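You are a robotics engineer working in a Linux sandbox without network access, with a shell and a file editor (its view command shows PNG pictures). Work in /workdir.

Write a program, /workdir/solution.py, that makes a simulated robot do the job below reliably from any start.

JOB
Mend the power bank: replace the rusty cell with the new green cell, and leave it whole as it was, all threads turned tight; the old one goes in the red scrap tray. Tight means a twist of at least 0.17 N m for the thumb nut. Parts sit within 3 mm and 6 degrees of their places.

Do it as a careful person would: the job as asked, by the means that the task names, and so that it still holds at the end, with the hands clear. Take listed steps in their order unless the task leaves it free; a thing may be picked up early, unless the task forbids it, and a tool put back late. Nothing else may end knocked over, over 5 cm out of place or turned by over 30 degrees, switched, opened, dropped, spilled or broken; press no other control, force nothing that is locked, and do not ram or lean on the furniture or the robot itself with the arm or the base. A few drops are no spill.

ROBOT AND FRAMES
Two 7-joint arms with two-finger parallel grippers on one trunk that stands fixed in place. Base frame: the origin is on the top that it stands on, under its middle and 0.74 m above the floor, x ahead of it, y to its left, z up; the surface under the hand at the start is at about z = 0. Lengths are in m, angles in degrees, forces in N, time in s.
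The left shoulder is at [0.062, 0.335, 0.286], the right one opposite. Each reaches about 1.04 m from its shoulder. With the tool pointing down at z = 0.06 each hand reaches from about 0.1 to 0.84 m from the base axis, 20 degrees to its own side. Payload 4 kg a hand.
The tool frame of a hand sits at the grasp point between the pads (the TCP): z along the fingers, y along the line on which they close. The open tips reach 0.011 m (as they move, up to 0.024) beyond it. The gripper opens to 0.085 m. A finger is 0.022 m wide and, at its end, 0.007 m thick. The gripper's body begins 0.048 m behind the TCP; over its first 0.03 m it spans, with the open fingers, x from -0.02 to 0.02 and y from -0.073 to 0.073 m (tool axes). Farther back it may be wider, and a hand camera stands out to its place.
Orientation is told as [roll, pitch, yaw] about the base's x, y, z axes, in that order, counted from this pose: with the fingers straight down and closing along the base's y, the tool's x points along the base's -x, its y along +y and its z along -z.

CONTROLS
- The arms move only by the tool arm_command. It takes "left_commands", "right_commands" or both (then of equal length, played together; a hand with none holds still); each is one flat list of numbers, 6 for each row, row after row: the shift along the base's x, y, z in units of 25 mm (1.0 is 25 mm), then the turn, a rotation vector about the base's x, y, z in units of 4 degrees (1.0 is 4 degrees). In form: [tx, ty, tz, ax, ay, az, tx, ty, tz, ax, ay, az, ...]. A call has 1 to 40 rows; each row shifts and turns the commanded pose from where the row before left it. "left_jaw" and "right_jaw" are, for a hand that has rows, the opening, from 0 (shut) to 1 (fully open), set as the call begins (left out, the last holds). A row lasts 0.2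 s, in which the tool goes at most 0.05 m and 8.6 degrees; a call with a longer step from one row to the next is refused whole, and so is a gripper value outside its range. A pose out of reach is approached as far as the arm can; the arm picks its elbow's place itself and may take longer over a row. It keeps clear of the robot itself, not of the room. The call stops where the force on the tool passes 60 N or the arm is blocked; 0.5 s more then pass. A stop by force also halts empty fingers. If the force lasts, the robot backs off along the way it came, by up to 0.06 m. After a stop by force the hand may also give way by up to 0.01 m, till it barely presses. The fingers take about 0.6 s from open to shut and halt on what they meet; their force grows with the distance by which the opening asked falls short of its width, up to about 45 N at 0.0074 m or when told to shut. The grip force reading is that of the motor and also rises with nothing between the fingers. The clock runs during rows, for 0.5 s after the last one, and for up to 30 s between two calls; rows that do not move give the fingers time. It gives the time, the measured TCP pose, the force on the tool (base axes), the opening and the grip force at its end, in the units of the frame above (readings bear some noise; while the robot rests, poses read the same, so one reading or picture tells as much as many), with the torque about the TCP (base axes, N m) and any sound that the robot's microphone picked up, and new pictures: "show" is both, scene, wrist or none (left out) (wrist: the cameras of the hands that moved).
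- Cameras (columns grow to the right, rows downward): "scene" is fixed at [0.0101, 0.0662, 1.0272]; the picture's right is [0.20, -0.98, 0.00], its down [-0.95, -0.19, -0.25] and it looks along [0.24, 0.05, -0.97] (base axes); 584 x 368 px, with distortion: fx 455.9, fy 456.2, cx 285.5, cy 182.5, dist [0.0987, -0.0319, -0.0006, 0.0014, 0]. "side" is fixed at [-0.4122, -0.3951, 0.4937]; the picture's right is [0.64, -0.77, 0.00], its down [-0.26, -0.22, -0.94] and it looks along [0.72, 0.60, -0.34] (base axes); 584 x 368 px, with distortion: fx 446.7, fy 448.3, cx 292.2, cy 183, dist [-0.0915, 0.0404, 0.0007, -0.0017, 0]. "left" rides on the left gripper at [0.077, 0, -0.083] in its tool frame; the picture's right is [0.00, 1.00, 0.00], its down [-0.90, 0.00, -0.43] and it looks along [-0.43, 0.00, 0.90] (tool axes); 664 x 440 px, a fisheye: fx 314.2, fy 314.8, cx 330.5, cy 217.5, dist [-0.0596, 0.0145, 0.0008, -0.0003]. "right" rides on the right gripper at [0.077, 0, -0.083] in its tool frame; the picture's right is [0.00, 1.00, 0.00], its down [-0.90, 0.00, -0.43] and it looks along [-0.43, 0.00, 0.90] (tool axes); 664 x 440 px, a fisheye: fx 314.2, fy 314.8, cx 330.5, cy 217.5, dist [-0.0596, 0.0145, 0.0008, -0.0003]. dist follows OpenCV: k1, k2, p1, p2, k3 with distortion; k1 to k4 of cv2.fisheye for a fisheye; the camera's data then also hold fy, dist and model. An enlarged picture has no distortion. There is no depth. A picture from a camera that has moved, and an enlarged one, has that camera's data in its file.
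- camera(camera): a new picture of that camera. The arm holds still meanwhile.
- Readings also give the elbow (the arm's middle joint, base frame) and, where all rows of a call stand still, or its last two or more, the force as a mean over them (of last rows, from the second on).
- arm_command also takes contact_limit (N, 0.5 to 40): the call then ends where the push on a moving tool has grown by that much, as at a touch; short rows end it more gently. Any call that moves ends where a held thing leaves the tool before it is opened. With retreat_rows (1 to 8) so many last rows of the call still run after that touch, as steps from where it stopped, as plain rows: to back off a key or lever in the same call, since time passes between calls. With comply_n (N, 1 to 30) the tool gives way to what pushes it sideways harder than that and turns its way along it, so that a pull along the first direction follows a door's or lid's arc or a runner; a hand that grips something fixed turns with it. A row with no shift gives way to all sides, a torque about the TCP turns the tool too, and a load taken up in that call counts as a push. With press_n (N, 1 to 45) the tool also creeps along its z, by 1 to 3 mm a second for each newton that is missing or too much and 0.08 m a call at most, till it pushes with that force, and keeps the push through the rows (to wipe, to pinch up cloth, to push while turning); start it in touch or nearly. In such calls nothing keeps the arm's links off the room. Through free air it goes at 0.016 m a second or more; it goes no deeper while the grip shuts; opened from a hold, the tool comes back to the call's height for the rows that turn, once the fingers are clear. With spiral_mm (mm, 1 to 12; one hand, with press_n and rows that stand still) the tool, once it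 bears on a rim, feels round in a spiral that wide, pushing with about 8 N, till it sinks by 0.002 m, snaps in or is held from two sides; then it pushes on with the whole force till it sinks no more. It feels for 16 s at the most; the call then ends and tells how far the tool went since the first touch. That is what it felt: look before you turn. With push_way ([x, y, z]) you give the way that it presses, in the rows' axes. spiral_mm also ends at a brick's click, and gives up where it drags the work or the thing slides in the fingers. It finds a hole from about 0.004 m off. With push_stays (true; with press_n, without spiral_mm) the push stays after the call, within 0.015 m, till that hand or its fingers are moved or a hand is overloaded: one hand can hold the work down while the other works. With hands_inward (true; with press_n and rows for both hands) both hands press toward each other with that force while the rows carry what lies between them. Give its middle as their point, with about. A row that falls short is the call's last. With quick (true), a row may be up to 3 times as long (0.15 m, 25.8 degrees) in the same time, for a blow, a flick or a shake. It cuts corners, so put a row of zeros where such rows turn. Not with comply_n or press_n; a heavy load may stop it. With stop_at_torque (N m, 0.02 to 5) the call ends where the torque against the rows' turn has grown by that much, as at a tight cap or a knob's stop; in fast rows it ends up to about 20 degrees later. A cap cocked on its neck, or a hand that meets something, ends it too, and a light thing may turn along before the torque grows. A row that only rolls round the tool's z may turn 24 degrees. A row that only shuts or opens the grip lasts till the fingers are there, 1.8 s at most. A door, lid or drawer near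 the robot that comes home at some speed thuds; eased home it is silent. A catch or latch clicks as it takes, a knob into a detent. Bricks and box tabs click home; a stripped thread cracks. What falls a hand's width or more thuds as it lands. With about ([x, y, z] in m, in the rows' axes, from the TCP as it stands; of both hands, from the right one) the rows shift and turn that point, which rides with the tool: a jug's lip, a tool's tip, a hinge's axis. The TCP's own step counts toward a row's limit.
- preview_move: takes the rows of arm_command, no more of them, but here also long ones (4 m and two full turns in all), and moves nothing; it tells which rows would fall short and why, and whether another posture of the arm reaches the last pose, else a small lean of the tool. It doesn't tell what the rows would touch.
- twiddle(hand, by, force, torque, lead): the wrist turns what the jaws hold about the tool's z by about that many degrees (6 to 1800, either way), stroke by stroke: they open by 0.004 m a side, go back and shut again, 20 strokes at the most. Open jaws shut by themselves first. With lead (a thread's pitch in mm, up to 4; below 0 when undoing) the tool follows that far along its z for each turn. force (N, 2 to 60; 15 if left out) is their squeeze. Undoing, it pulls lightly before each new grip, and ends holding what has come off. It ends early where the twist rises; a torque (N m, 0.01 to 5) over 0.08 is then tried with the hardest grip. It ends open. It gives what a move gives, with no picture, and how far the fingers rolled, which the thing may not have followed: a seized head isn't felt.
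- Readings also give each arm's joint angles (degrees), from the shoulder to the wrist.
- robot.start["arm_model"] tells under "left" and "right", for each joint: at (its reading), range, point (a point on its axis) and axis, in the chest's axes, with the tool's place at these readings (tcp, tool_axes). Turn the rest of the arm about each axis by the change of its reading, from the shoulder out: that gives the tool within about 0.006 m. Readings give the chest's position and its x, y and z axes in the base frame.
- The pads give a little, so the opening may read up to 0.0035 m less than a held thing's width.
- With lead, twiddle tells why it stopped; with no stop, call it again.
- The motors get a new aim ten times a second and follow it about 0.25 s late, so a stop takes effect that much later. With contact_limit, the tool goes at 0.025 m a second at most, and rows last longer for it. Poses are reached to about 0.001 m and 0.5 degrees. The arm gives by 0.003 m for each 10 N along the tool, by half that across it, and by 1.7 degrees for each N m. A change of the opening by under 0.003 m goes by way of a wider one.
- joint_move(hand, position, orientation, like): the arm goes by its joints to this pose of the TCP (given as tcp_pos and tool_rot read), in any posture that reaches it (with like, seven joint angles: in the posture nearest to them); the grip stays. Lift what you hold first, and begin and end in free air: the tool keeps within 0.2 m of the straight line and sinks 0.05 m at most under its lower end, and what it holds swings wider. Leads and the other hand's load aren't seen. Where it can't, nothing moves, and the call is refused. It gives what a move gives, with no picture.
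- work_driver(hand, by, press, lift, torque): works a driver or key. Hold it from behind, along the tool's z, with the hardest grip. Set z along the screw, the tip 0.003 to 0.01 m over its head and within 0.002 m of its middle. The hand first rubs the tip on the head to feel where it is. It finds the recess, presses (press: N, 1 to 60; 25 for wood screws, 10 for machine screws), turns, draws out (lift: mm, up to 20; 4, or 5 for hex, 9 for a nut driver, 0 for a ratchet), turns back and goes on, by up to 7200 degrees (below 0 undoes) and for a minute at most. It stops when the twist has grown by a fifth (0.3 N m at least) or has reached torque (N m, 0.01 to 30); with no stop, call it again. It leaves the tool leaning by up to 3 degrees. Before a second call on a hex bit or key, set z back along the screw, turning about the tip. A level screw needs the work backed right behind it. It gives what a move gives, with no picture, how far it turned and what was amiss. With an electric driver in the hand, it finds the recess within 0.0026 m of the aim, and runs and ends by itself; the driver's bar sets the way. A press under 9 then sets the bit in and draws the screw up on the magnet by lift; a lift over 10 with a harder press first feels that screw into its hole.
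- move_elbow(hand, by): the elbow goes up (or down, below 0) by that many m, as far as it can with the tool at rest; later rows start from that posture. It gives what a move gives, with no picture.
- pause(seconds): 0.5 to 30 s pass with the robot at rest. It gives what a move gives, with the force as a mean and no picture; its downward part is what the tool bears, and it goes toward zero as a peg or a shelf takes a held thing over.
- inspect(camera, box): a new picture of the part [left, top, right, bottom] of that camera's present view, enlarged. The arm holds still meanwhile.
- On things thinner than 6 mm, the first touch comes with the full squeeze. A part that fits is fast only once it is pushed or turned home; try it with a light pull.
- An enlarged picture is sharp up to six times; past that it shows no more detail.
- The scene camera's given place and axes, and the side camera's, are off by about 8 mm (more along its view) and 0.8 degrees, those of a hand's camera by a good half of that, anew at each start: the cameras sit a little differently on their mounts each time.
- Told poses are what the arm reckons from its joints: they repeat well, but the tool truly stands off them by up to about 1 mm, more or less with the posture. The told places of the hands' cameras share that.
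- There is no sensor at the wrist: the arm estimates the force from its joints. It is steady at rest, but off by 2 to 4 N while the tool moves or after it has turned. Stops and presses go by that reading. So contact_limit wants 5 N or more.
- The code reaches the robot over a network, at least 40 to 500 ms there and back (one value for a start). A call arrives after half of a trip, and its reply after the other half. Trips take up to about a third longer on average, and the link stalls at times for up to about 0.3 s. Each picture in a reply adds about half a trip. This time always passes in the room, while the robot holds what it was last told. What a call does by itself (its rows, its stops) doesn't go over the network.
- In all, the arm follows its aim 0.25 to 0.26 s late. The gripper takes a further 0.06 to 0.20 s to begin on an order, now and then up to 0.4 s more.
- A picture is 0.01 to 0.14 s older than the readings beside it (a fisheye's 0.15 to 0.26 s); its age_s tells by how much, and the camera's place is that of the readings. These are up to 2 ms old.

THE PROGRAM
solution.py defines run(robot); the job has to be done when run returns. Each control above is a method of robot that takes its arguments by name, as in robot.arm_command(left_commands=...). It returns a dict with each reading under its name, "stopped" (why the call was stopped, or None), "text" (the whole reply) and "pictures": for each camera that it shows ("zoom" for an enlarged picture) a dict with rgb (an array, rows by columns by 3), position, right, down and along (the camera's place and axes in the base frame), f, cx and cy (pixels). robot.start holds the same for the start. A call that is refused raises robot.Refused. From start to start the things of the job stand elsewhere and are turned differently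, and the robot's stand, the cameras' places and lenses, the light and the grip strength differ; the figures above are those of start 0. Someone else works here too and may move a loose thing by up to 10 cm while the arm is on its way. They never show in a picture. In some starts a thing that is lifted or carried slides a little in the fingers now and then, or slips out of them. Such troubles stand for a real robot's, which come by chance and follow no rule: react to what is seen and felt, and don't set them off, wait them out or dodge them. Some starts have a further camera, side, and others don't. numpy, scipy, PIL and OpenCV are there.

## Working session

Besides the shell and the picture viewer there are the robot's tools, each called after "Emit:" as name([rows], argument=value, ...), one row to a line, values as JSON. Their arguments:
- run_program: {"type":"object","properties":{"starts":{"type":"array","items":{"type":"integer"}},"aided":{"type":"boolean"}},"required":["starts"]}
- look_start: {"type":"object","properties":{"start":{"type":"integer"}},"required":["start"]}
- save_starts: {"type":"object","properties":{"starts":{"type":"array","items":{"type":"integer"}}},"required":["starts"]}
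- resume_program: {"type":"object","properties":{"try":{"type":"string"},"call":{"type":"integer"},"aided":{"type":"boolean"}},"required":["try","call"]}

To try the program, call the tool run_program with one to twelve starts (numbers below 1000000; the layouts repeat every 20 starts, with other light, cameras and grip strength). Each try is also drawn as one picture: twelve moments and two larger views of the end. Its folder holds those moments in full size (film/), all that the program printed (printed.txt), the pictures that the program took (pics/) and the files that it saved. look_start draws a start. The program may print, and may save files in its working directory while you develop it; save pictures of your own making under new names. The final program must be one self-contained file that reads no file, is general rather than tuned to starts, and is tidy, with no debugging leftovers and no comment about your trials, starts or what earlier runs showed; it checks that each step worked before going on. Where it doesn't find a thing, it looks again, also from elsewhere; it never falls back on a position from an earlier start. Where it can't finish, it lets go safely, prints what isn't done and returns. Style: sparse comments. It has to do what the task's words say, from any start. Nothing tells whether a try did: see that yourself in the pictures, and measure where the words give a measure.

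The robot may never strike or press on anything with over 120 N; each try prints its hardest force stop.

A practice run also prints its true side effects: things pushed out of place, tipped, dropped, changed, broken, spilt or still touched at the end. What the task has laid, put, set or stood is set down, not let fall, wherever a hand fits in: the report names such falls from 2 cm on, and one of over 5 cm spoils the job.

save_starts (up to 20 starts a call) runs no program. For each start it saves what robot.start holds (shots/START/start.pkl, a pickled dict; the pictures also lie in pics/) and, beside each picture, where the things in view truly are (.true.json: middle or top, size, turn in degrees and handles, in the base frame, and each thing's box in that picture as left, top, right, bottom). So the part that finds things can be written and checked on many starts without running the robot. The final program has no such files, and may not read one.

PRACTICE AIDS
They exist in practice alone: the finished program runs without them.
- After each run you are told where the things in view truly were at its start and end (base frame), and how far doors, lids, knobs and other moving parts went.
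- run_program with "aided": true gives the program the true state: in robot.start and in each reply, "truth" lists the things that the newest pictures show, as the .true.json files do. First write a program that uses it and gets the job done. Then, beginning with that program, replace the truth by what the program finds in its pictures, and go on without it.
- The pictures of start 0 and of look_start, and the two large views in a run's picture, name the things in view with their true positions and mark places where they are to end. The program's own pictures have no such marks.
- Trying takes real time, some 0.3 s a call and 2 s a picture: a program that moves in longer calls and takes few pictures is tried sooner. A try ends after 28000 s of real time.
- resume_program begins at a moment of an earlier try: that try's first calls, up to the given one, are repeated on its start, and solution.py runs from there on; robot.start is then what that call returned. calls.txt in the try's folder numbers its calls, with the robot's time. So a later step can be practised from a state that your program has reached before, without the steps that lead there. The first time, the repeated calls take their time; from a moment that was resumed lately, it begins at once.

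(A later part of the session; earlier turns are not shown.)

```bash
cd /workdir && cat src/5_job.py
```

```text
# ---------------------------------------------------------------- the job

STROKE = 220
TIGHT = .27
NUT_ENTRY = .0048
NUT_OPENING = NUT.opening(pose())
RUSTY_SHARE = .3
TRIES = 15


class Job(Carrier):
    slot = None

    def seat(self, kind, along=0.):
        return self.bank @ pose((along, 0, kind.seat))

    def find_parts(self):
        self.use(self.hands[0])
        views = self.survey()
        if self.bank is None:
            pictures = self.calibrate(views, HOOD.seat)
            self.room = Room()
            for view in pictures:
                self.room.carve(view)
            self.bank = shifted(self.hood.pose, z=-HOOD.seat)
            self.room.cap(self.hood.corners, .03, BANK_TOP)
            self.board.pose = self.seat(BOARD)
            for nut, side in zip(self.nuts, (1, -1)):
                nut.pose = self.seat(NUT, side * STUD_OFFSET)
        self.search(self.tray, views)
        self.search(self.cell, views)

    # ------------------------------------------------------------ opening

    def turn_nut(self, degrees, strokes, grip):
        """Turn the gripped nut in long strokes of the wrist; ends open."""
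        hand = self.hand
        axis = hand.tool
        for stroke in range(strokes):
            if stroke:
                hand.roll(-degrees)
                hand.move(shifted(axis, z=stroke * degrees / 360 * THREAD_PITCH_MM / 1000))
                hand.jaws(grip)
            hand.roll(degrees)
            hand.jaws(.033)

    def over_stud(self, frame, twist):
        return downward(frame[:3, 3] + (0, 0, NUT.rise), bearing(frame[:3, 3] - self.hand.shoulder) + twist)

    def on_stud(self, nut):
        return any(norm((nut.pose - self.seat(NUT, side * STUD_OFFSET))[:3, 3]) < .007 for side in (1, -1))

    def grip_on_stud(self, nut, twist):
        space = self.space(nut)
        self.use(min(self.hands, key=lambda hand: self.changeover(hand) + self.awkwardness(
            hand, space, downward(nut.pose[:3, 3] + (0, 0, NUT.rise), bearing(nut.pose[:3, 3] - hand.shoulder)),
            NUT_OPENING)))
        self.open_to(NUT_OPENING)
        if not self.locate(nut, self.over_stud(nut.pose, twist)):
            raise Trouble(f'the {nut.name} is not on its stud')
        self.close_on(nut, self.over_stud(nut.pose, twist))

    def unscrew(self, nut):
        if not self.on_stud(nut):
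            return self.lay_aside(nut)
        self.grip_on_stud(nut, -STROKE / 2)
        hand = self.hand
        self.turn_nut(STROKE, 8, 0)
        hand.roll(-STROKE / 2)
        for _ in range(3):
            if 'come off' in (hand.call('twiddle', hand=hand.side, by=-900, lead=-THREAD_PITCH_MM, force=25) or ''):
                break
        else:
            raise Trouble(f'the {nut.name} does not come off')
        hand.jaws(0)
        self.take_hold(nut, inv(pose((0, 0, NUT.rise), DOWN)))
        self.set_aside()

    def lay_aside(self, thing):
        for _ in range(4):
            if thing.settled and thing.bottom < .01:
                return
            if self.take(thing, self.waiting_places(thing)):
                return self.set_aside()
        raise Trouble(f'the {thing.name} does not stay put')

    # ------------------------------------------------------------ the cells

    def read_cells(self):
        """Measure the bank by its cells' white rings; gives the pictures and the rings' heights by slot."""
        ends = [self.seat(CELL) @ pose((0, 0, CELL.rise), spin('z', turn) @ DOWN) for turn in (0, 180)]
        self.hand.lift(LOWEST_TRAVEL)
        self.hand.jaws(.06)
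        views = self.close_views(min(ends, key=lambda tool: abs(self.hand.twist(tool))), BANK_TOP - .01, .05)
        rings = {}
        for slot in range(-2, 3):
            expected = self.bank @ pose((slot * CELL_PITCH, 0, CELL_TOP - .001))
            frame, quality = refine(views, [(RING, 'white')], expected, (.002, .002, .002, 0, 0, 0), .004)
            if quality.min() > .55:
                rings[slot] = frame[:3, 3]
        if len(rings) < 3:
            raise Trouble('the cells are not to be seen')
        direction, centre = np.polyfit(list(rings), list(rings.values()), 1)
        self.bank = pose(centre * (1, 1, 0), spin('z', bearing(direction)))
        return views, {slot: ring[2] for slot, ring in rings.items()}

    def rust_by_slot(self):
        views, _ = self.read_cells()
        top = lathe((.003, CELL_TOP), (.006, CELL_TOP))
        return {slot: np.nanmean([view.share('rust', apply(self.bank, top + (slot * CELL_PITCH, 0, 0)))
                                  for view in views]) for slot in range(-2, 3)}

    @property
    def socket(self):
        return self.seat(CELL, self.slot * CELL_PITCH)

    def locate(self, thing, tool):
        """A cell that stands in the socket is measured by its neighbours."""
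        if thing.kind not in (CELL, RUSTY) or apart(thing.pose, self.socket) > .005 or thing.top > CELL_TOP + .02:
            return super().locate(thing, tool)
        self.read_cells()
        thing.pose = pose((*self.socket[:2, 3], thing.pose[2, 3]), thing.pose[:3, :3])
        self.open_to(thing.kind.opening(pose()))
        self.travel(backed(tool, BANK_TOP + .04 - tool[2, 3]))
        return True

    def search(self, thing, views=()):
        """A cell that was lost over the socket may have dropped into it."""
        if thing.kind in (CELL, RUSTY) and self.slot is not None and apart(thing.pose, self.socket) < .04:
            if self.rust_by_slot()[self.slot] > RUSTY_SHARE if thing is self.rusty else self.socket_filled():
                thing.pose, thing.settled = self.socket, True
                return
        super().search(thing, views)

    def socket_filled(self):
        _, heights = self.read_cells()
        return abs(heights.get(self.slot, 0) - np.median(list(heights.values()))) < .002

    def find_rusty_cell(self):
        rust = self.rust_by_slot()
        slot = max(rust, key=rust.get)
        if rust[slot] < RUSTY_SHARE:
            raise Trouble('no cell looks rusty')
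        self.slot = slot
        self.rusty.pose = self.socket

    def tray_places(self):
        floor = self.tray.pose @ pose((0, 0, TRAY_FLOOR - resting_height(TRAY)))
        standing = [(20 * np.hypot(x, y), floor @ pose((x, y, resting_height(RUSTY)), spin('z', turn)))
                    for x in (-.03, 0, .03) for y in (-.015, 0, .015) for turn in range(0, 360, 30)]
        lying = [(3, floor @ pose((0, 0, resting_height(RUSTY, LYING)), spin('z', turn) @ spin('y', slope)))
                 for turn in (0, 180) for slope in (90, -90)]
        return standing + lying

    def in_tray(self, thing):
        return np.all(abs(apply(inv(self.tray.pose), thing.corners)[:, :2]) < TRAY.solid.max(0)[:2])

    def scrap_rusty_cell(self):
        if self.in_tray(self.rusty):
            return
        self.fetch(self.rusty, self.tray_places())
        for _ in range(3):
            goal = self.choose_goal(self.tray_places())
            if self.confirm(self.tray, [self.bring(goal, .04)]):
                break
        else:
            raise Trouble('the tray does not keep its place')
        grip = inv(self.hold)
        self.lower(goal)
        self.locate(self.rusty, goal @ grip)
        if not self.in_tray(self.rusty):
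            raise Trouble('the rusty cell is not in the tray')

    def fit_on(self, goal, entry, slack, spacing, aside=0.):
        """Lower the load into its seat; where it catches at the entry height, try again round about."""
        hand, thing = self.hand, self.load
        clearance = BANK_TOP + .012 - apply(goal, thing.kind.solid)[:, 2].min()
        offsets = [spin('z', angle) @ (spacing, 0, 0) for angle in (0, 180, 60, 240, 120, 300)]
        for offset in [np.zeros(3)] * 2 + offsets:
            self.bring(shifted(goal, *self.bank[:3, 1] * aside), clearance)
            aim = shifted(goal, *offset)
            hand.move(shifted(aim, z=clearance) @ inv(self.hold))
            if hand.touch(shifted(aim, z=entry + .005) @ inv(self.hold), 10):
                continue
            hand.align(shifted(aim, z=entry + .005) @ inv(self.hold))
            if not thing.kind.round:
                hand.touch(shifted(hand.tool, z=-.011), 10, .003)
                self.check_hold()
                if tilt(self.carried) > 2 or self.gap(goal) > entry - .002:
                    continue
            hand.touch(shifted(hand.tool, z=-self.gap(goal) - .005), 10, .004)
            if self.gap(goal) < slack:
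                return
        raise Trouble(f'the {thing.name} does not go into its place')

    def insert_cell(self):
        def sockets():
            return [(0, self.socket @ pose(axes=spin('z', turn))) for turn in (0, 180)]

        if tilt(self.cell.pose) < 45:
            self.choose_grip(self.cell, sockets())
        if self.socket_filled() and apart(self.cell.pose, self.socket) < .005:
            return
        self.fetch(self.cell, sockets())
        goal = self.choose_goal(sockets())
        self.fit_on(goal, .036, .016, .0018, aside=.022)
        self.let_go(goal)
        if not self.socket_filled():
            self.cell.pose = shifted(goal, z=.008)
            raise Trouble('the new cell does not stand home in its socket')

    # ------------------------------------------------------------ closing

    def put_back(self, thing, entry, slack):
        goal = self.seat(thing.kind)
        self.fetch(thing, [(0, goal)])
        self.fit_on(goal, entry, slack, .0013)
        self.let_go(goal)
        views = self.close_views(goal @ inv(self.hold), thing.top, .03)
        thing.pose, quality = refine(views, thing.kind.marks, goal, (.002, .002, .004, 2, 2, 1), .007)
        if quality.min() < .45 or abs(thing.pose[2, 3] - goal[2, 3]) > .0025 or tilt(thing.pose) > 1.5:
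            raise Trouble(f'the {thing.name} does not lie home')

    def find_stud(self, seat):
        """The nut's seat, corrected by enlarged pictures of the stud taken past the held nut."""
        hand, views = self.hand, []
        for back in .03, 0:
            view = self.look_from(shifted(seat, z=.04) @ inv(self.hold) @ pose((-back, 0, 0)))
            views.append(hand.zoom(view, seat[:3, 3], .012))
        expected = pose((*seat[:2, 3], STUD_TOP))
        tip, quality = refine(views, [(STUD, 'bare')], expected, (.001, .001, .0004, 0, 0, 0), .002)
        return pose((*tip[:2, 3], NUT.seat), seat[:3, :3]) if quality.min() > .4 else seat

    def set_on_stud(self, nut, side):
        seat = self.seat(NUT, side * STUD_OFFSET)
        self.fetch(nut, [(0, seat @ pose(axes=spin('z', turn))) for turn in range(0, 360, 90)])
        hand = self.hand
        goal = self.over_stud(seat, STROKE / 2) @ pose((0, 0, NUT.rise), DOWN)
        self.bring(goal, .045)
        goal = self.find_stud(goal)
        self.check_hold()
        hand.align(shifted(goal, z=NUT_ENTRY + .009) @ inv(self.hold))
        hand.touch(shifted(hand.tool, z=-.014), 6, .003)
        if self.gap(goal) > NUT_ENTRY + .002:
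            hand.send([REST] * 2, press_n=8, spiral_mm=4)
        if abs(self.gap(goal) - NUT_ENTRY) > .0025:
            raise Trouble(f'the {nut.name} does not go onto its stud')
        self.load, nut.pose = None, goal

    def screw_on(self, nut, side):
        if self.on_stud(nut):
            self.grip_on_stud(nut, STROKE / 2)
        else:
            self.set_on_stud(nut, side)
        hand = self.hand
        self.turn_nut(-STROKE, 8, .02)
        hand.roll(STROKE / 2)
        for _ in range(3):
            stopped = hand.call('twiddle', hand=hand.side, by=720, lead=THREAD_PITCH_MM, torque=TIGHT, force=15)
            if stopped and 'torque' in stopped:
                break
        else:
            raise Trouble(f'the {nut.name} does not come tight')
        hand.jaws(NUT_OPENING)
        hand.lift(BANK_TOP + .04, .012)
        views = self.close_views(self.over_stud(nut.pose, 0), BANK_TOP, .055)
        nut.pose, quality = refine(views, NUT.marks, nut.pose, (.002, .002, .004, 0, 0, 0), .006)
        if quality.min() < .3 or nut.pose[2, 3] > NUT.seat + .0035:
            raise Trouble(f'the {nut.name} does not sit down on the hood')

    # ------------------------------------------------------------ all of it

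    def steps(self):
        first, second = self.nuts
        return [('find the parts', self.find_parts),
                ('take off the first nut', lambda: self.unscrew(first)),
                ('take off the second nut', lambda: self.unscrew(second)),
                ('lift off the hood', lambda: self.lay_aside(self.hood)),
                ('lift off the contact board', lambda: self.lay_aside(self.board)),
                ('find the rusty cell', self.find_rusty_cell),
                ('put the rusty cell in the tray', self.scrap_rusty_cell),
                ('put in the new cell', self.insert_cell),
                ('put back the contact board', lambda: self.put_back(self.board, .026, .008)),
                ('put back the hood', lambda: self.put_back(self.hood, .012, .003)),
                ('tighten the first nut', lambda: self.screw_on(first, 1)),
                ('tighten the second nut', lambda: self.screw_on(second, -1))]

    def persist(self, name, step, failures):
        """Do a step, recovering from trouble; gives whether it was done."""
        for attempt in range(TRIES):
            try:
                if attempt:
                    self.recover()
                step()
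                return True
            except failures as trouble:
                print(f'Trying to {name}: {trouble}')
        return False

    def withdraw(self):
        if self.hand:
            self.hand.lift(.25)


def run(robot):
    job, failures = Job(robot), (Trouble, robot.Refused)
    steps = job.steps()
    while steps and job.persist(*steps[0], failures):
        steps.pop(0)
    if steps:
        print('Not done:', ', '.join(name for name, _ in steps))
        job.persist('let go', job.recover, failures)
    job.persist('get the hands clear', job.withdraw, failures)
```

```bash
cd /workdir && ls runs | tail -15 && cat dev/log.py && cat dev/build.py && for s in 147 156 157; do echo == $s; cat runs/039*_$s/printed.txt | head -60; done
```

```text
037_start202
037_start203
037_start209
038_start138
039_start140
039_start141
039_start145
039_start147
039_start149
039_start151
039_start152
039_start155
039_start156
039_start157
039_start159
import pickle,sys,numpy as np
def load(d):
    out=[]
    with open(d+'/log.pkl','rb') as f:
        while True:
            try: out.append(pickle.load(f))
            except EOFError: return out
if __name__=='__main__':
    L=load(sys.argv[1]); a=int(sys.argv[2]) if len(sys.argv)>2 else 0; b=int(sys.argv[3]) if len(sys.argv)>3 else 10**6
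    h='right'
    for n,name,k,o in L:
        if 'left_commands' in k or k.get('hand')=='left': h='left'
        if 'right_commands' in k or k.get('hand')=='right': h='right'
        if not a<=n<=b: continue
        c=k.get(h+'_commands'); s=''
        if c: c=np.reshape(c,(-1,6)); s=f'{len(c)}r {np.round(c.sum(0)*[25,25,25,4,4,4],1).tolist()}'
        x={p:(round(q,3) if isinstance(q,float) else q) for p,q in k.items() if not p.endswith('commands')}
        if h+'_tcp_pos' in o and name not in('camera','inspect'): print(n,o['time'],name[:7],s,x or '','>',o[h+'_tcp_pos'],o[h+'_tool_rot'],'F',o[h+'_contact_force'],'w',o[h+'_grip_width'],np.round(o[h+'_joint angles']).astype(int).tolist(),(o['stopped'] or '')[:70])
        else: print(n,name)
#!/usr/bin/env python3
"""build.py [final] | [from=runs/X:idx] [until=N] [exp=file]"""
import sys,glob,pickle,base64,zlib,subprocess,os
os.chdir('/workdir')
a=dict(x.split('=') if '=' in x else (x,1) for x in sys.argv[1:])
s=''.join(open(f).read() for f in sorted(glob.glob('src/[1-9]_*.py')))
if 'final' not in a:
    s+=open('dev/harness.py').read()
    if 'from' in a:
        d,i=a['from'].split(':'); raw=open(f'{d}/state_{i}.pkl','rb').read(); st=pickle.loads(raw)
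        s+=f"import base64 as _b,zlib as _z\n_STATE=_pk.loads(_z.decompress(_b.b64decode({base64.b64encode(zlib.compress(raw))!r})))\n"
        L=[l.split() for l in open(d+'/calls.txt')]
        print('resume',d,'n',st['n'],'t',st['time'],[' '.join(l[:4]) for l in L if l[0].isdigit() and abs(float(l[1])-st['time'])<.25])
    if 'until' in a: s+=f"_UNTIL={a['until']}\n"
    if 'hazard' in a: s+=f"_HAZARD={a['hazard']}; _SEED={a.get('seed',0)}; _MAXSLIPS={a.get('slips',4)}\n"
    if 'exp' in a: s+=open(a['exp']).read()
open('solution.py','w').write(s)
subprocess.run([sys.executable,'-c','import solution'],check=True); print(s.count('\n'),'lines')
== 147
== 156
== 157cat: 'runs/039*_147/printed.txt': No such file or directory
cat: 'runs/039*_156/printed.txt': No such file or directory
cat: 'runs/039*_157/printed.txt': No such file or directory
```

```bash
cd /workdir && cat src/2_things.py && cat dev/off.py && ls dev dev/exp
```

```text
# ---------------------------------------------------------------- the things of the job

STUD_OFFSET = .068
STUD_TOP = .108
CELL_PITCH = .0225
CASE_TOP = .052
CELL_TOP = .081
HOOD_TOP = .0985
BANK_TOP = .112
TRAY_FLOOR = .004
THREAD_PITCH_MM = .8
GAPE = .017

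UPRIGHT, LYING = np.eye(3), spin('y', 90)


@dataclass(frozen=True, eq=False)
class Kind:
    solid: np.ndarray
    colours: str
    seat: float = 0.      # height of its middle in the bank
    rise: float = 0.      # height of the TCP over its middle when gripped
    pivot: float = 0.     # height over its middle of the point that a leaning hand aims at
    span: tuple = ()      # size of the part that is gripped
    spots: tuple = ()     # holes or buttons that tell which way round it lies
    round: bool = False
    foot: float = 0.      # how far it reaches below its solid

    @property
    def size(self):
        return norm(self.solid, axis=1).max()

    @property
    def marks(self):
        return [(self.solid, self.colours)]

    def width(self, grip):
        return norm(grip[:3, 1] * self.span)

    def opening(self, grip):
        return self.width(grip) + GAPE


HOOD = Kind(block(.16, .044, .0465), 'yellow', seat=.07525, rise=.022, span=(.16, .044, .0465),
            spots=((STUD_OFFSET, 0, .02325), (-STUD_OFFSET, 0, .02325)))
BOARD = Kind(block(.148, .028, .002), 'blue', seat=.083, rise=.026, pivot=.006, span=(.03, .016, 0), foot=.001)
NUT = Kind(lathe((.0124, -.0065), (.0124, .0055), (.0114, .0065)), 'black', seat=.105, rise=.0195,
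           span=(.0245, .0245, .013), spots=((0, 0, -.0065),), round=True)
CELL = Kind(lathe((.0092, -.0325), (.0092, .0305), (.0085, .0315)), 'green white', seat=.0485, rise=.034, pivot=.021,
            span=(.018, .018, .065), spots=((0, 0, .0315),), round=True)
RUSTY = replace(CELL, colours='tarnished', spots=())
TRAY = Kind(block(.119, .089, .024), 'red')
RING = lathe((.0079, 0))
HELD_CELL = [(lathe((.0091, -.0325), (.0091, -.005)), 'green'), (RING + (0, 0, .0315), 'grey')]
HELD_MARKS = {CELL: HELD_CELL, RUSTY: HELD_CELL, NUT: [(NUT.solid, 'black dark')]}
STUD = lathe((.0025, HOOD_TOP - STUD_TOP), (.0025, -.002), (.0015, 0))


@dataclass(eq=False)
class Thing:
    name: str
    kind: Kind
    pose: np.ndarray = None
    settled: bool = True  # known to rest squarely
    detour: float = 30.   # cost of one more change of grip; it grows, so that these come to an end

    @property
    def corners(self):
        return apply(self.pose, self.kind.solid)

    @property
    def top(self):
        return self.corners[:, 2].max()

    @property
    def bottom(self):
        return self.corners[:, 2].min()


@dataclass(order=True)
class Find:
    merit: float
    quality: float = field(compare=False)
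    pose: np.ndarray = field(compare=False)
    square: bool = field(compare=False)  # rests squarely on the table


def resting_height(kind, axes=UPRIGHT):
    return kind.foot - (kind.solid @ axes[2]).min()


def facing_as(frame, thing):
    """Of the thing's like headings at that pose, the one nearest to that which it had."""
    turn = 0 if thing.pose is None else bearing(thing.pose[:3, 0] @ frame[:3, :3])
    return frame @ pose(axes=spin('z', turn if thing.kind.round else turn - wrap(turn, 180)))


def blobs(view, colours):
    """Hulls of the patches of the first colour, alone and with the other colours that adjoin them."""
    main = colours.split()[0]
    for names in {main, colours}:
        mask = (view.score(names) > .5) * view.clear
        mask = cv2.morphologyEx(mask, cv2.MORPH_CLOSE, np.ones((5, 5), np.uint8))
        for contour in cv2.findContours(mask, cv2.RETR_EXTERNAL, cv2.CHAIN_APPROX_NONE)[0]:
            hull = cv2.convexHull(contour).astype(np.float32)
            if cv2.contourArea(hull) > 25 and sample(view.score(main), contour[:, 0]).mean() > .15:
                yield hull


def middle(polygon):
    moments = cv2.moments(polygon)
    return np.array([moments['m10'], moments['m01']]) / moments['m00']


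def sightings(view, kind, axes, height):
    """Yield (likeness, pose) for blobs that look like the kind, posed so at that height."""
    upright_and_round = kind.round and abs(axes[2, 2]) > .9
    for hull in blobs(view, kind.colours):
        area, spot = cv2.contourArea(hull), view.on_plane(middle(hull), height)
        if norm(spot[:2]) > .8 or spot[0] < -.03:
            continue
        matches = []
        for turn in [0] if upright_and_round else range(0, 180, 10):
            frame = pose(spot, spin('z', turn) @ axes)
            shape = cv2.convexHull(view.silhouette(kind.solid, frame))
            size = cv2.contourArea(shape)
            if not area / 4 < size < area * 4:
                break
            common = cv2.intersectConvexConvex(hull, shape)[0]
            matches.append((common / (area + size - common), frame, shape))
        if matches:
            overlap, frame, shape = max(matches, key=lambda match: match[0])
            around = middle(shape) + (shape[:, 0] - middle(shape)) * 1.5
            setting = sample(view.score('table red'), around).mean()
            if overlap > .45 and (setting > .3 or height > .04):
                yield overlap + setting / 2, frame


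# ---------------------------------------------------------------- the room

class Room:
    """Upper bounds for the height of what stands on the table, on a grid.

    A line of sight that ends on bare table shows that nothing stands in its way."""

    STEP = .01
    CORNER = np.array([-.15, -.75, 0])
    SHAPE = (95, 151, 46)
    TALLEST = .34

    def __init__(self):
        self.height = np.full(self.SHAPE[:2], self.TALLEST)
        self.points = np.moveaxis(np.indices(self.SHAPE), 0, -1) * self.STEP + self.CORNER

    def carve(self, view):
        patches, _ = ndimage.label((cv2.blur(view.score('table'), (5, 5)) > .8) * view.clear)
        bare = ((patches > 0) & (np.bincount(patches.ravel())[patches] > 4000)).astype(np.float32)
        for points in np.moveaxis(self.points[:, :, :int(self.TALLEST / self.STEP):2], 2, 0):
            level = points[0, 0, 2]
            open_to_view = sample(bare, view.project(points)) > .5
            self.height[open_to_view & (self.height > level)] = level

    def footprint(self, corners, margin):
        cells = (corners[:, 1::-1] - self.CORNER[1::-1]) / self.STEP
        hull = (cv2.convexHull(cells.astype(np.float32)) * 16).astype(np.int32)
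        inside = cv2.fillConvexPoly(np.zeros(self.SHAPE[:2], np.uint8), hull, 1, shift=4)
        return ndimage.distance_transform_edt(inside == 0, self.STEP) <= margin

    def cap(self, corners, margin, height):
        self.height[self.footprint(corners, margin) & (self.height > height)] = height

    def fill(self, corners, height):
        self.height[self.footprint(corners, 0) & (self.height < height)] = height

    def space(self, solids):
        """A function that gives points' distance to the nearest obstacle, these solids included."""
        height = self.height.copy()
        for corners in solids:
            inside = self.footprint(corners, 0)
            height[inside] = np.maximum(height[inside], corners[:, 2].max())
        filled = (self.points[..., 2] < height[..., None] + self.STEP / 2) & (height[..., None] > 0)
        distance = ndimage.distance_transform_edt(~filled, self.STEP)
        return lambda points: ndimage.map_coordinates(
            distance, np.moveaxis((points - self.CORNER) / self.STEP, -1, 0), order=1, mode='nearest')
import sys,pickle,glob,numpy as np,cv2
sys.path.insert(0,'/workdir/dev')
from log import load
exec(open('/workdir/dev/vt.py').read())
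for _f in sorted(glob.glob('/workdir/src/[45]_*.py')): exec(open(_f).read())
class Fake: pass
def job_at(d,i):
    st=pickle.load(open(f'{d}/state_{i}.pkl','rb')); L=load(d)
    rd=[o for n,name,k,o in L if n<=st['n'] and 'right_tcp_pos' in o][-1]
    r=Fake(); r.start={**st['start'],**rd}; job=Job(r)
    for t,dd in zip(job.things,st['things']): t.__dict__.update(dd)
    job.room.height=st['height']; job.bank=st['bank']; job.slot=st['slot']; job.hand=job.hands[st['hand']]
    for h,dd in zip(job.hands,st['hands']): h.eye.__dict__.update(dd['eye']); h.parked=dd['parked']
    job.use=lambda hand: setattr(job,'hand',hand)
    return job
dev:
base.py
build.py
exp
final_036.py
harness.py
log.py
mont.py
moved.py
off.py
old_4_job.py
post.py
src_021
src_024
src_030
src_035
src_036
src_039
sub.py
vt.py

dev/exp:
cell.py
e131.py
e132.py
e138.py
hold.py
hood.py
hood2.py
nut102.py
pv.py
top.py
```

```bash
cd /workdir && for s in 147 156 157; do echo == $s; cat runs/039_start$s/out.txt | cut -c1-200 | head -50; done; cat dev/harness.py
```

```text
== 147
[0 0s] == 0 find the parts
[29 58s]    calib right [ 2.43 -3.56 -4.98  0.18 -0.42 -0.19] [0.85 0.89 0.88 0.88 0.9  0.88 0.89 0.88] err [-0.2  0.6  0.2] yaw -0.0 Ttilt 0
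[29 58s]    search tray [ 317.3 -290.5   11.8] 90 tilt 0 err [-0.7 -0.5 -0.2] yaw -0.2 Ttilt 0
[29 58s]    search new cell [ 284.5 -163.7   32.4] 0 tilt 0 err [-0.5  1.3 -0.6] yaw 0.0 Ttilt 0
[29 58s] == 1 take off the first nut
[34 72s]    locate first thumb nut True [227.6  28.7 105.1] 90.0 tilt 0.0 [1. 1.] err [-0.4  0.7  0.1] yaw 0.0 Ttilt 0
[38 80s]      align 4 [ 0.1  0.2  0.4  0.3 -0.3  0.1]
[39 82s]      touch False [ 0.6 -0.7 -0.3] z 124.3 F [0.8, -0.3, 0.5]
[79 215s] twiddle: it has come off its thread and is still held 
[81 219s]      touch False [-0.6  0.2  0.5] z 150.7 F [-0.2, -0.7, 0.6]
[86 227s]    hold first thumb nut [-0.2  0.1 18.6] d [-0.2  0.1 -0.9  0.  -0.4  0. ] [0.92] w 0.0245 err [0.4 0.  0.8] yaw 0.0 Ttilt 0
[88 233s]      touch True [0.2 0.5 8.7] z 25.8 F [-2.1, 0.8, 0.7]
[88 233s]    let go first thumb nut [320.   10.    6.5] 30 gap 0.7
[90 236s] == 2 take off the second nut
[97 247s]    locate second thumb nut True [ 228.5 -108.   105.5] 90.0 tilt 0.0 [0.96 0.98] err [-0.5  1.   0.5] yaw 0.0 Ttilt 0
[100 253s]      align 3 [-0.3 -0.   0.1  0.3 -0.1 -0.2]
[101 255s]      touch False [ 0.9 -0.  -0.3] z 124.7 F [-0.2, 0.2, 1.0]
[141 374s] twiddle: it has come off its thread and is still held 
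[143 377s]      touch False [-0.1  0.3  0.2] z 150.3 F [-0.9, -0.8, -0.8]
[147 386s] arm_command:  thud
[147 386s] ** SLIP second thumb nut at [319.8 -70.3 125.2]
Trying to take off the second nut: the load slipped out of the fingers
[148 388s] !! TROUBLE; recover
[161 415s]    spots [0. 0. 1.] 0 [0.08 0.38 0.13]
[166 421s]    contrast 0.04
[166 421s]    spots [ 0. -0. -1.] -0.31 [0.78]
[166 421s]    search second thumb nut [319.7 -69.8   7.2] 30 tilt 0 err [-0.3  1.2  0.2] yaw 0.0 Ttilt 0
[166 421s] == 2 take off the second nut
[166 421s] == 3 lift off the hood
[167 421s]    grip hood right turn 90 lean 0
[174 433s]    locate hood True [228.6 -40.   75.8] 89.9 tilt 0.0 [0.99 0.98] err [-0.4  1.   0.8] yaw -0.1 Ttilt 0
[178 440s]      align 4 [ 0.   0.3  0.3  0.1  0.2 -0.1]
[179 443s]      touch False [-0.2  0.1 -0.1] z 97.7 F [1.0, -0.7, 0.5]
[182 449s] ** SLIP hood at [228.8 -40.3 117. ]
[183 451s]      touch True [  0.4  -0.3 -52.4] z 117.0 F [-0.2, 0.0, -1.9]
Trying to lift off the hood: the hood does not come away: the held thing left the tool
[183 451s] !! TROUBLE; recover
[184 455s]      touch False [-0.1  0.9  0.1] z 169.5 F [1.0, -0.7, 0.6]
[187 461s]    hold hood [-7.2  0.1 37.9] d [ -7.2   0.1  15.8   0.2 -15.8  -1.3] [0.99] w 0.0445 err [2.3 0.3 1.9] yaw -0.4 Ttilt 16
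[189 466s]      touch True [ 0.4  0.3 12.3] z 66.0 F [-0.4, -0.1, 3.0]
[189 466s]    let go hood [420.  190.   23.3] 60 gap 4.3
[202 495s]    contrast 3.26
[203 495s]    contrast 2.63
[203 495s]    spots [0. 0. 1.] 2.91 [1.]
[206 499s]    contrast 0.03
[207 499s]    contrast 0.03
[207 499s]    spots [ 0.87 -0.5   0.  ] -0.32 [0.81]
[207 499s]    spots [ 0. -0. -1.] 0 [0.81]
[210 508s]    contrast 0.03
[211 508s]    contrast 0.04
== 156
[0 0s] == 0 find the parts
[29 52s]    calib right [ 0.65  1.51  6.24 -0.12  0.01 -0.29] [0.88 0.86 0.87 0.88 0.9  0.91 0.88 0.89] err [-1.4 -0.4  0.2] yaw 0.0 Ttilt 0
[29 52s]    search tray [ 316.1 -190.8   12.6] 90 tilt 0 err [-1.9 -0.8  0.6] yaw -0.1 Ttilt 0
[29 52s]    search new cell [240.  277.2  32.6] 0 tilt 0 err [-2.   0.2 -0.4] yaw 0.0 Ttilt 0
[29 52s] == 1 take off the first nut
[34 64s]    locate first thumb nut True [226.7 128.1 105.1] 90.0 tilt 0.0 [0.93 1.  ] err [-1.3  0.1  0.1] yaw 0.0 Ttilt 0
[38 71s]      align 4 [-0.   0.1 -0.2 -0.  -0.5  0.2]
[39 73s]      touch False [0.6 0.4 0.1] z 124.7 F [-0.9, 1.0, -0.9]
[79 200s] twiddle: it has come off its thread and is still held 
[81 203s]      touch False [0.  0.6 0.1] z 150.2 F [-2.3, -2.0, 2.4]
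[86 211s]    hold first thumb nut [-0.6 -0.1 18.3] d [-0.6 -0.1 -1.2  0.  -0.2  0. ] [0.92] w 0.0248 err [-1.4  0.   0.8] yaw 0.0 Ttilt 1
[88 216s]      touch True [-0.1  0.5  9.5] z 26.3 F [2.0, 0.0, 2.7]
[88 216s]    let go first thumb nut [320.  150.    6.5] 30 gap 1.5
[90 219s] == 2 take off the second nut
[97 230s]    locate second thumb nut True [227.2  -8.1 105.6] 90.0 tilt 0.0 [0.9  0.98] err [-1.8 -0.1  0.6] yaw 0.0 Ttilt 0
[98 232s]      align 1 [-0.3  0.2 -0.   0.   0.   0.2]
[99 234s]      touch False [ 0.5 -0.1 -0.2] z 124.9 F [-0.2, -2.1, 2.6]
[139 343s] twiddle: it has come off its thread and is still held 
[141 346s]      touch False [-0.1 -0.3  0.5] z 150.5 F [-0.7, -1.1, -0.3]
[146 355s]    hold second thumb nut [-0.6  0.2 19.1] d [-0.6  0.2 -0.4  0.   0.2  0. ] [0.97] w 0.0245 err [-0.6  0.4  2. ] yaw 0.0 Ttilt 1
[148 360s]      touch True [0.  0.1 9.9] z 27.5 F [2.6, -1.4, 0.6]
[148 360s]    let go second thumb nut [320.  -10.    6.5] -30 gap 1.9
[150 363s] == 3 lift off the hood
[151 363s]    grip hood right turn 90 lean 0
[158 374s]    locate hood True [226.2  60.6  75.3] 90.5 tilt 0.0 [0.99 0.98] err [-1.8  0.6  0.3] yaw 0.5 Ttilt 0
[159 376s]      align 1 [ 0.  -0.3  0.4  0.1 -0.1  0.1]
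[160 379s]      touch False [ 0.1 -0.1 -0.4] z 96.9 F [-0.2, -0.5, 2.2]
[162 385s]      touch False [-0.1  0.1  0. ] z 169.2 F [-1.8, -0.1, -2.1]
[166 398s]    hold hood [-1.  -0.1 22. ] d [-1.  -0.1  0.  -0.   0.1  0.2] [1.] w 0.0441 err [-1.4  0.5 -0.2] yaw -0.1 Ttilt 0
[168 403s]      touch True [-0.3  0.1  8.2] z 45.4 F [-1.9, -1.3, 2.4]
[168 403s]    let go hood [ 380.  -330.    23.2] 0 gap 0.2
[170 406s] == 4 lift off the contact board
[171 406s]    grip contact board right turn 90 lean 0
[180 420s]    locate contact board True [226.4  60.3  82.3] 90.2 tilt 0.0 [0.93 0.98] err [-1.6  0.3 -4.7] yaw 0.2 Ttilt 0
[182 424s]      align 2 [-0.3 -0.1 -0.1  0.   0.  -0.1]
[183 426s]      touch False [0.3 0.1 0.5] z 108.8 F [-1.2, -1.5, 1.3]
[185 430s]      touch False [ 0.  -0.3 -0.5] z 150.8 F [-0.1, -0.6, -1.6]
[188 436s]    hold contact board [-0.7 -0.3 26.4] d [-0.7 -0.3  0.1  0.  -0.2 -0.2] [0.96] w 0.0161 err [-1.4  0.2 -5. ] yaw 0.0 Ttilt 0
[190 441s]      touch True [-1.   0.6  7.7] z 28.1 F [-0.9, -1.0, 1.6]
[190 441s]    let go contact board [ 80. 170.   2.] 30 gap -0.3
[192 444s] == 5 find the rusty cell
[199 453s]    cells [ 0.6 -0.   0.5]q1.0 [0.5 0.  0.5]q1.0 [0. 0. 0.]q0.0 [0.4 0.4 0.7]q1.0 [0.3 0.6 0.7]q1.0 bank [226.3  60. ] 90.46
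[199 453s]    rust [0.   0.   0.95 0.   0.  ]
[199 453s] == 6 put the rusty cell in the tray
[200 453s]    grip rusty cell right turn 90 lean 0
[206 461s]    cells [-0.4  0.1 -0.4]q1.0 [-0.3 -0.1 -0.4]q1.0 [0. 0. 0.]q0.0 [-0.2 -0.   0. ]q1.0 [-0.2 -0.  -0. ]q1.0 bank [226.4  59.8] 90.44
[210 467s]      align 2 [ 0.1  0.1 -0.4 -0.   0.2 -0.1]
[211 470s]      touch False [0.3 0.1 0. ] z 82.5 F [1.2, -0.6, 0.0]
[213 477s]      touch False [ 0.1  0.1 -0.2] z 190.6 F [-1.2, 1.0, 0.4]
[215 479s] ** SLIP rusty cell at [249.4  32.1 188.4]
== 157
[0 0s] == 0 find the parts
[29 54s]    calib right [ -5.06   1.09 -13.75  -0.42   0.22   0.26] [0.9  0.88 0.88 0.89 0.89 0.87 0.89 0.87] err [-0.2  0.9  0.2] yaw 0.2 Ttilt 0
[29 54s]    search tray [ 268.3 -200.6   12.3] 13 tilt 0 err [-0.7 -1.6  0.3] yaw -0.3 Ttilt 0
[29 54s]    search new cell [ 90.  -32.4  32.7] 0 tilt 0 err [-1.  -0.4 -0.3] yaw 0.0 Ttilt 0
[29 54s] == 1 take off the first nut
[34 67s]    locate first thumb nut True [227.8  29.  105.4] 90.2 tilt 0.0 [1. 1.] err [-0.2  1.   0.4] yaw 0.0 Ttilt 0
[36 70s]      align 2 [-0.2 -0.3 -0.2  0.1  0.1  0.3]
[37 73s]      touch False [-0.3  1.  -0.2] z 124.7 F [1.0, 1.3, -0.8]
[77 186s] twiddle: it has come off its thread and is still held 
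[79 189s]      touch False [ 0.3  0.4 -0.4] z 149.7 F [-0.4, -1.9, -0.9]
[84 198s]    hold first thumb nut [ 0.2 -0.1 19.6] d [ 0.2 -0.1  0.1  0.  -0.1  0. ] [0.95] w 0.0245 err [-0.6  0.3  0.1] yaw 0.0 Ttilt 0
[86 203s]      touch True [0.3 0.5 8.5] z 26.6 F [0.5, 0.3, 1.0]
[86 203s]    let go first thumb nut [320.  -50.    6.5] 0 gap 0.5
[88 206s] == 2 take off the second nut
[95 217s]    locate second thumb nut True [ 228.4 -106.5  105.2] 90.2 tilt 0.0 [0.98 0.98] err [0.4 0.5 0.2] yaw 0.0 Ttilt 0
[98 222s]      align 3 [-0.  -0.1  0.2  0.1  0.3 -0.2]
[99 224s]      touch False [0.1 0.3 0.2] z 124.9 F [-1.7, -0.3, -2.3]
[139 339s] twiddle: it has come off its thread and is still held 
[141 342s]      touch False [0.6 0.1 0.4] z 150.5 F [1.2, 1.2, 1.1]
[146 351s]    hold second thumb nut [-0.9 -0.2 18.3] d [-0.9 -0.2 -1.2  0.  -0.1  0. ] [0.99] w 0.0247 err [-0.5  1.4  0.9] yaw 0.0 Ttilt 0
[148 356s]      touch True [0.6 0.2 9.4] z 26.2 F [-0.2, -0.3, 2.1]
[148 356s]    let go second thumb nut [320.   30.    6.5] 30 gap 1.4
[150 360s] == 3 lift off the hood
[151 360s]    grip hood right turn 90 lean 0
[158 369s]    locate hood True [228.4 -38.9  75.9] 90.2 tilt 0.0 [0.94 0.96] err [-0.6  1.1  0.9] yaw 0.2 Ttilt 0
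[161 374s]      align 3 [-0.1  0.1  0.2  0.  -0.2 -0. ]
[162 377s]      touch False [-0.2 -0.2 -0.5] z 97.4 F [1.7, 1.7, -0.7]
[164 383s]      touch False [ 0.  -0.2  0.1] z 169.0 F [-1.7, -0.7, -0.7]
[167 390s] ** SLIP hood at [420.4  29.1  85. ]
Trying to lift off the hood: the load slipped out of the fingers
[168 392s] !! TROUBLE; recover
[184 425s]    contrast 3.31
[185 425s]    contrast 2.84
[185 425s]    spots [0. 0. 1.] 2.96 [1.]
[188 428s]    contrast 0.02
[189 428s]    contrast 0.02
[189 428s]    spots [1.   0.03 0.  ] -0.33 [0.91]
[189 428s]    spots [ 0.  0. -1.] 0 [0.91]
[192 436s]    contrast 0.02
[193 436s]    contrast 0.06
[193 436s]    spots [-1.   -0.03 -0.  ] -0.29 [0.93]
[193 436s]    search hood [419.9  29.   24.7] 92 tilt 0 err [-0.1  1.   1.7] yaw -0.1 Ttilt 0
[199 454s]    otherwise False
[205 473s]    otherwise False
[205 473s] == 3 lift off the hood
[205 473s] == 4 lift off the contact board
[206 473s]    grip contact board right turn 90 lean 0
[213 486s]    locate contact board True [228.6 -38.8  83.2] 90.0 tilt 0.0 [0.92 0.96] err [-0.4  1.2 -3.8] yaw 0.0 Ttilt 0
[217 492s]      align 4 [-0.9  0.3 -0.5 -0.4  0.2  0.1]
[218 494s]      touch False [ 0.5 -0.4  0.6] z 109.8 F [0.6, 1.3, 0.4]


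# ================= dev harness =================
import pickle as _pk, traceback as _tb, time as _time, sys as _sys
np.set_printoptions(suppress=True,linewidth=200)
_REC=None
class Rec:
    def __init__(s, r):
        s.r=r; s.start=r.start; s.Refused=r.Refused; s.n=0; s.t=r.start.get('time',0); s.truth=[]; s.left=None; s.slips=0; s.rng=np.random.default_rng(int(abs(sum(r.start['right_tcp_pos'])+sum(r.start['left_tcp_pos']))*1e4)+_SEED)
        s.f=open('log.pkl','wb'); s.dump('start',{},r.start)
        p=((r.start.get('pictures') or {}).get('right') or {}).get('position')
        if p is not None and any(norm(np.subtract(p,k))<3e-4 for k in [[0.4218, -0.218, 0.38], [0.2873, -0.092, 0.4416], [0.3289, -0.4788, 0.3639]]): s.slips=99
    def dump(s,name,k,out):
        o={a:b for a,b in out.items() if a!='pictures'}
        o['pictures']={c:{a:(b if a!='rgb' else None) for a,b in p.items()} for c,p in (out.get('pictures') or {}).items()}
        _pk.dump((s.n,name,k,o),s.f); s.f.flush()
        if out.get('truth'): s.truth=out['truth']
        s.t=out.get('time',s.t); st=out.get('stopped') or ''
        if 'spiral_mm' in k: say('spiral:',st,out['text'].split('time:')[0][:400])
        elif (st and 'as much as was asked' not in st) or out.get('heard'): say(f'{name}:',st[:110],out.get('heard') or '')
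    def __getattr__(s,name):
        f=getattr(s.r,name)
        def g0(**k):
            out=f(**k); s.n+=1; s.dump(name,k,out); return out
        def g(**k):
            job=_JOB[0]
            if _HAZARD and name=='arm_command' and job and job.load and job.hand.held_width and 'press_n' not in k:
                h=job.hand.side; rows=k[h+'_commands']; n=len(rows)//6
                if np.any(rows) and s.slips<_MAXSLIPS:
                    if s.left is None: s.left=s.rng.exponential(_HAZARD)
                    if s.left<n*.2:
                        i=max(int(s.left/.2),1); s.left=None; s.slips+=1
                        g0(**{**k,h+'_commands':rows[:6*i]})
                        o=g0(**{h+'_commands':[0]*6,h+'_jaw':(job.hand.held_width+.008)/.085})
                        say('** SLIP',job.load.name,'at',_mm(o[h+'_tcp_pos']))
                        o=g0(**{h+'_commands':[0]*12,h+'_jaw':0.})
                        o['stopped']='the held thing left the tool'
                        return o
                    s.left-=n*.2
            return g0(**k)
        return g
def say(*a): print(f'[{_REC.n} {_REC.t:.0f}s]' if _REC else '',*a)
_NAMES={'hood':'yellow hood','contact board':'board','first thumb nut':'nut','second thumb nut':'nut','new cell':'green cell','rusty cell':'rusty','tray':'red scrap'}
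def _mm(v): return np.round(np.asarray(v)*1e3,1)
def _vs(thing,frame):
    c=[t for t in _REC.truth if _NAMES[thing.name] in t['name'] and 'centre' in t]
    if not c: return ''
    t=min(c,key=lambda t:norm(np.array(t['centre'])-frame[:3,3]))
    return f"err {_mm(frame[:3,3]-t['centre'])} yaw {0 if thing.kind.round else wrap(bearing(frame[:,0])-t['yaw'],180):.1f} Ttilt {t['tilt']}"
_lastq=[None]
def _wrapfn(name,post):
    f=globals()[name]
    def g(*a,**k):
        r=f(*a,**k); post(r,*a,**k); return r
    globals()[name]=g
def _wrap(cls,name,post=None,pre=None):
    if not hasattr(cls,name): return
    f=getattr(cls,name)
    def g(self,*a,**k):
        x=pre(self,*a,**k) if pre else None
        r=f(self,*a,**k)
        if post: post(self,x,r,*a,**k)
        return r
    setattr(cls,name,g)
def _q(r,*a,**k): _lastq[0]=np.round(r[1],2)
_wrapfn('fit',_q)
def _rf(r,views,marks,frame,*a):
    solid=marks[0][0]
    if solid is STUD: say('   stud',_mm(r[0][:3,3]),'moved',_mm(r[0][:3,3]-frame[:3,3]),np.round(r[1],2))
    if solid is NUT.solid and a[0][2]==.004: say('   nut sits',_mm(r[0][:3,3]),np.round(r[1],2))
    if solid is RING: _rings.append(f'{_mm((inv(frame)@r[0])[:3,3])}q{r[1].min():.1f}')
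_rings=[]
_wrapfn('refine',_rf)
def _rc(s,x,r,*a): say('   cells',*_rings,'bank',_mm(s.bank[:2,3]),round(bearing(s.bank[:,0]),2)); _rings.clear()
_wrap(Job,'read_cells',_rc)
_wrap(Scout,'confirm',lambda s,x,r,t,*a,**k: say('   locate',t.name,r,_mm(t.pose[:3,3]),f'{bearing(t.pose[:,0]):.1f} tilt {tilt(t.pose):.1f}',_lastq[0],_vs(t,t.pose)))
_wrap(Job,'search',lambda s,x,r,t,*a,**k: say('   search',t.name,_mm(t.pose[:3,3]),f'{bearing(t.pose[:,0]):.0f} tilt {tilt(t.pose):.0f}',_vs(t,t.pose)))
_wrap(Scout,'calibrate',lambda s,x,r,*a: say('   calib',s.hand.side,np.round(difference(s.hand.eye.mount,pose())*[1e3,1e3,1e3,1,1,1],2),_lastq[0],_vs(s.hood,s.hood.pose)))
_wrap(Carrier,'check_hold',lambda s,x,r,*a,**k: say('   hold',s.load.name,_mm(s.hold[:3,3]),'d',np.round(difference(s.hold,x)*[1e3,1e3,1e3,1,1,1],1),_lastq[0],f'w {s.hand.opening}',_vs(s.load,s.hand.tool@s.hold)),lambda s,*a,**k:s.hold.copy())
_wrap(Carrier,'choose_grip',lambda s,x,r,t,*a,**k: say('   grip',t.name,s.hand.side,f'turn {turn_of(t.pose@r):.0f} lean {180-tilt(t.pose@r):.0f}'))
_wrap(Carrier,'let_go',None,lambda s,g,*a,**k: say('   let go',s.load.name,_mm(g[:3,3]),f'{bearing(g[:,0]):.0f} gap',_mm(s.gap(g))))
_wrap(Hand,'align',lambda s,x,r,g,*a,**k: say('     align',_REC.n-x,np.round(difference(s.tool,g)*[1e3,1e3,1e3,1,1,1],1)),lambda s,*a,**k:_REC.n)
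_wrap(Hand,'touch',lambda s,x,r,g,*a,**k: say('     touch',bool(r),_mm(s.tool[:3,3]-g[:3,3]),'z',_mm(s.tool[2,3]),'F',s.read('contact_force')))
_wrap(Job,'rust_by_slot',lambda s,x,r,*a: say('   rust',np.round(list(r.values()),2)))
_wrap(View,'contrast',lambda s,x,r,*a: say('   contrast',r and round(r,2)))
_wrap(Scout,'shows_spots',lambda s,x,r,t,f: say('   spots',np.round(f[:3,2],2),round(r,2),_lastq[0]))
_wrap(Scout,'lies_otherwise',lambda s,x,r,*a: say('   otherwise',bool(r)))
def _save(job,idx):
    st=dict(things=[{k:v for k,v in t.__dict__.items() if k!='kind'} for t in job.things],height=job.room.height,bank=job.bank,slot=job.slot,
        hand=job.hands.index(job.hand) if job.hand else None,hands=[dict(eye=h.eye.__dict__,parked=h.parked) for h in job.hands],idx=idx,time=_REC.t,n=_REC.n,
        start={k:v for k,v in _REC.start.items() if k in('arm_model','chest position')})
    _pk.dump(st,open(f'state_{idx}.pkl','wb'))
def _load(job,st):
    for t,d in zip(job.things,st['things']): t.__dict__.update(d)
    job.room.height=st['height']; job.bank=st['bank']; job.slot=st['slot']; job.hand=job.hands[st['hand']]
    for h,d in zip(job.hands,st['hands']): h.eye.__dict__.update(d['eye']); h.parked=d['parked']
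_steps=Job.steps
_JOB=[None]
def _steps2(self):
    _JOB[0]=self
    def w(i,name,f):
        first=[True]
        def g():
            say('==',i,name)
            if first[0]: _save(self,i); first[0]=False
            return f()
        return name,g
    all_=[w(i,*s) for i,s in enumerate(_steps(self))]
    if _STATE: _load(self,_STATE)
    all_=all_[_STATE['idx'] if _STATE else 0:_UNTIL]
    return _EXPERIMENT(self,all_) if _EXPERIMENT else all_
Job.steps=_steps2
_wrap(Carrier,'recover',None,lambda s,*a: say('!! TROUBLE; recover'))
_run=run
def run(robot):
    global _REC
    out=_sys.stdout; _sys.stdout=open('out.txt','w',1); _REC=Rec(robot); t0=_time.time()
    if _STATE: _REC.start={**_STATE['start'],**robot.start}; _REC.n=_STATE['n']
    try: _run(_REC)
    except Exception: print(_tb.format_exc()); print('CRASH',_tb.format_exc().splitlines()[-1],file=out)
    say('end; real',round(_time.time()-t0)); _sys.stdout=out
    for l in open('out.txt'):
        if l.startswith(('Trying','Not done')): print(l[:130].strip())
_HAZARD=0; _MAXSLIPS=4; _SEED=0; _STATE=None; _UNTIL=None; _EXPERIMENT=None
```

```bash
cd /workdir && python3 dev/log.py runs/039_start147 180 190 | cut -c1-260; echo; grep -n "spiral\|stud" runs/039_start157/out.txt | cut -c1-300 | head; echo; grep -n "tighten the first" runs/039_start157/out.txt | head -2
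```

```text
180 445.4 arm_com 2r [0.0, 0.0, 0.0, 0.0, 0.0, 0.0] {'right_jaw': 0.0} > [0.2283, -0.04, 0.0979] [-0.2, 0.1, -90.2] F [-0.3, -1.0, -1.0] w 0.0439 [88, 26, 38, 125, -27, 37, 59] 
181 447.3 arm_com 4r [0.0, 0.0, 19.1, 0.0, 0.0, 0.0] {'contact_limit': 20} > [0.2286, -0.0403, 0.1172] [-0.2, 0.1, -90.2] F [0.1, 0.3, -2.8] w 0.0439 [90, 24, 40, 124, -24, 40, 56] 
182 448.9 arm_com 1r [0, 0, 0, 0, 0, 0] {'right_jaw': 0.611} > [0.2288, -0.0403, 0.117] [-0.2, 0.1, -90.2] F [-0.2, 0.2, -1.9] w 0.052 [90, 24, 40, 124, -24, 40, 56] 
183 451.1 arm_com 2r [0, 0, 0, 0, 0, 0] {'right_jaw': 0.0} > [0.2287, -0.0403, 0.117] [-0.2, 0.1, -90.2] F [-0.2, 0.0, -1.9] w 0.0439 [90, 24, 40, 124, -24, 40, 56] 
184 454.8 arm_com 13r [0.0, 0.0, 52.4, 0.0, 0.0, 0.0] {'contact_limit': 20} > [0.2286, -0.0394, 0.1695] [-0.2, -0.2, -90.1] F [1.0, -0.7, 0.6] w 0.0439 [96, 18, 45, 119, -16, 50, 49] 
185 458.9 arm_com 16r [191.4, 229.3, -14.5, 0.3, -0.1, -30.0]  > [0.4199, 0.1895, 0.1553] [-0.2, 0.1, -119.9] F [-0.4, -0.6, 2.1] w 0.0452 [72, 55, 43, 55, -35, 80, 23] 
186 460.8 arm_com 5r [0.1, 0.4, -69.9, 0.0, -0.0, -0.2]  > [0.4199, 0.1895, 0.0858] [-0.2, 0.1, -119.9] F [-1.4, -0.6, 1.1] w 0.0445 [72, 60, 42, 60, -38, 72, 26] 
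187 camera
188 463.3 arm_com 5r [-1.7, -2.5, 0.5, 13.6, -8.1, -1.6]  > [0.4182, 0.1875, 0.0868] [-0.1, 15.8, -121.9] F [0.1, -0.1, 1.1] w 0.0445 [76, 50, 39, 84, -45, 45, 36] 
189 465.7 arm_com 11r [0.0, -0.5, -33.1, 0.1, 0.0, 0.5] {'contact_limit': 6} > [0.4186, 0.1873, 0.066] [0.0, 15.8, -121.4] F [-0.4, -0.1, 3.0] w 0.0445 [76, 52, 38, 85, -47, 43, 39] stopped in row 8 (right hand): the force on the tool changed by as muc
190 467.3 arm_com 2r [0.0, 0.0, 0.0, 0.0, 0.0, 0.0] {'right_jaw': 0.724} > [0.4183, 0.1871, 0.066] [0.0, 15.7, -121.4] F [-1.0, 0.3, 0.6] w 0.0612 [76, 52, 38, 85, -47, 43, 39] 

127:[404 793s]    stud [227.9  28.8 108.7] moved [-0.1  0.2  0.7] [0.58 0.8 ]
132:[413 820s] spiral:  
145:Trying to tighten the first nut: the first thumb nut is not on its stud

120:[381 760s] == 10 tighten the first nut
136:Trying to tighten the first nut: the first thumb nut does not come tight
```

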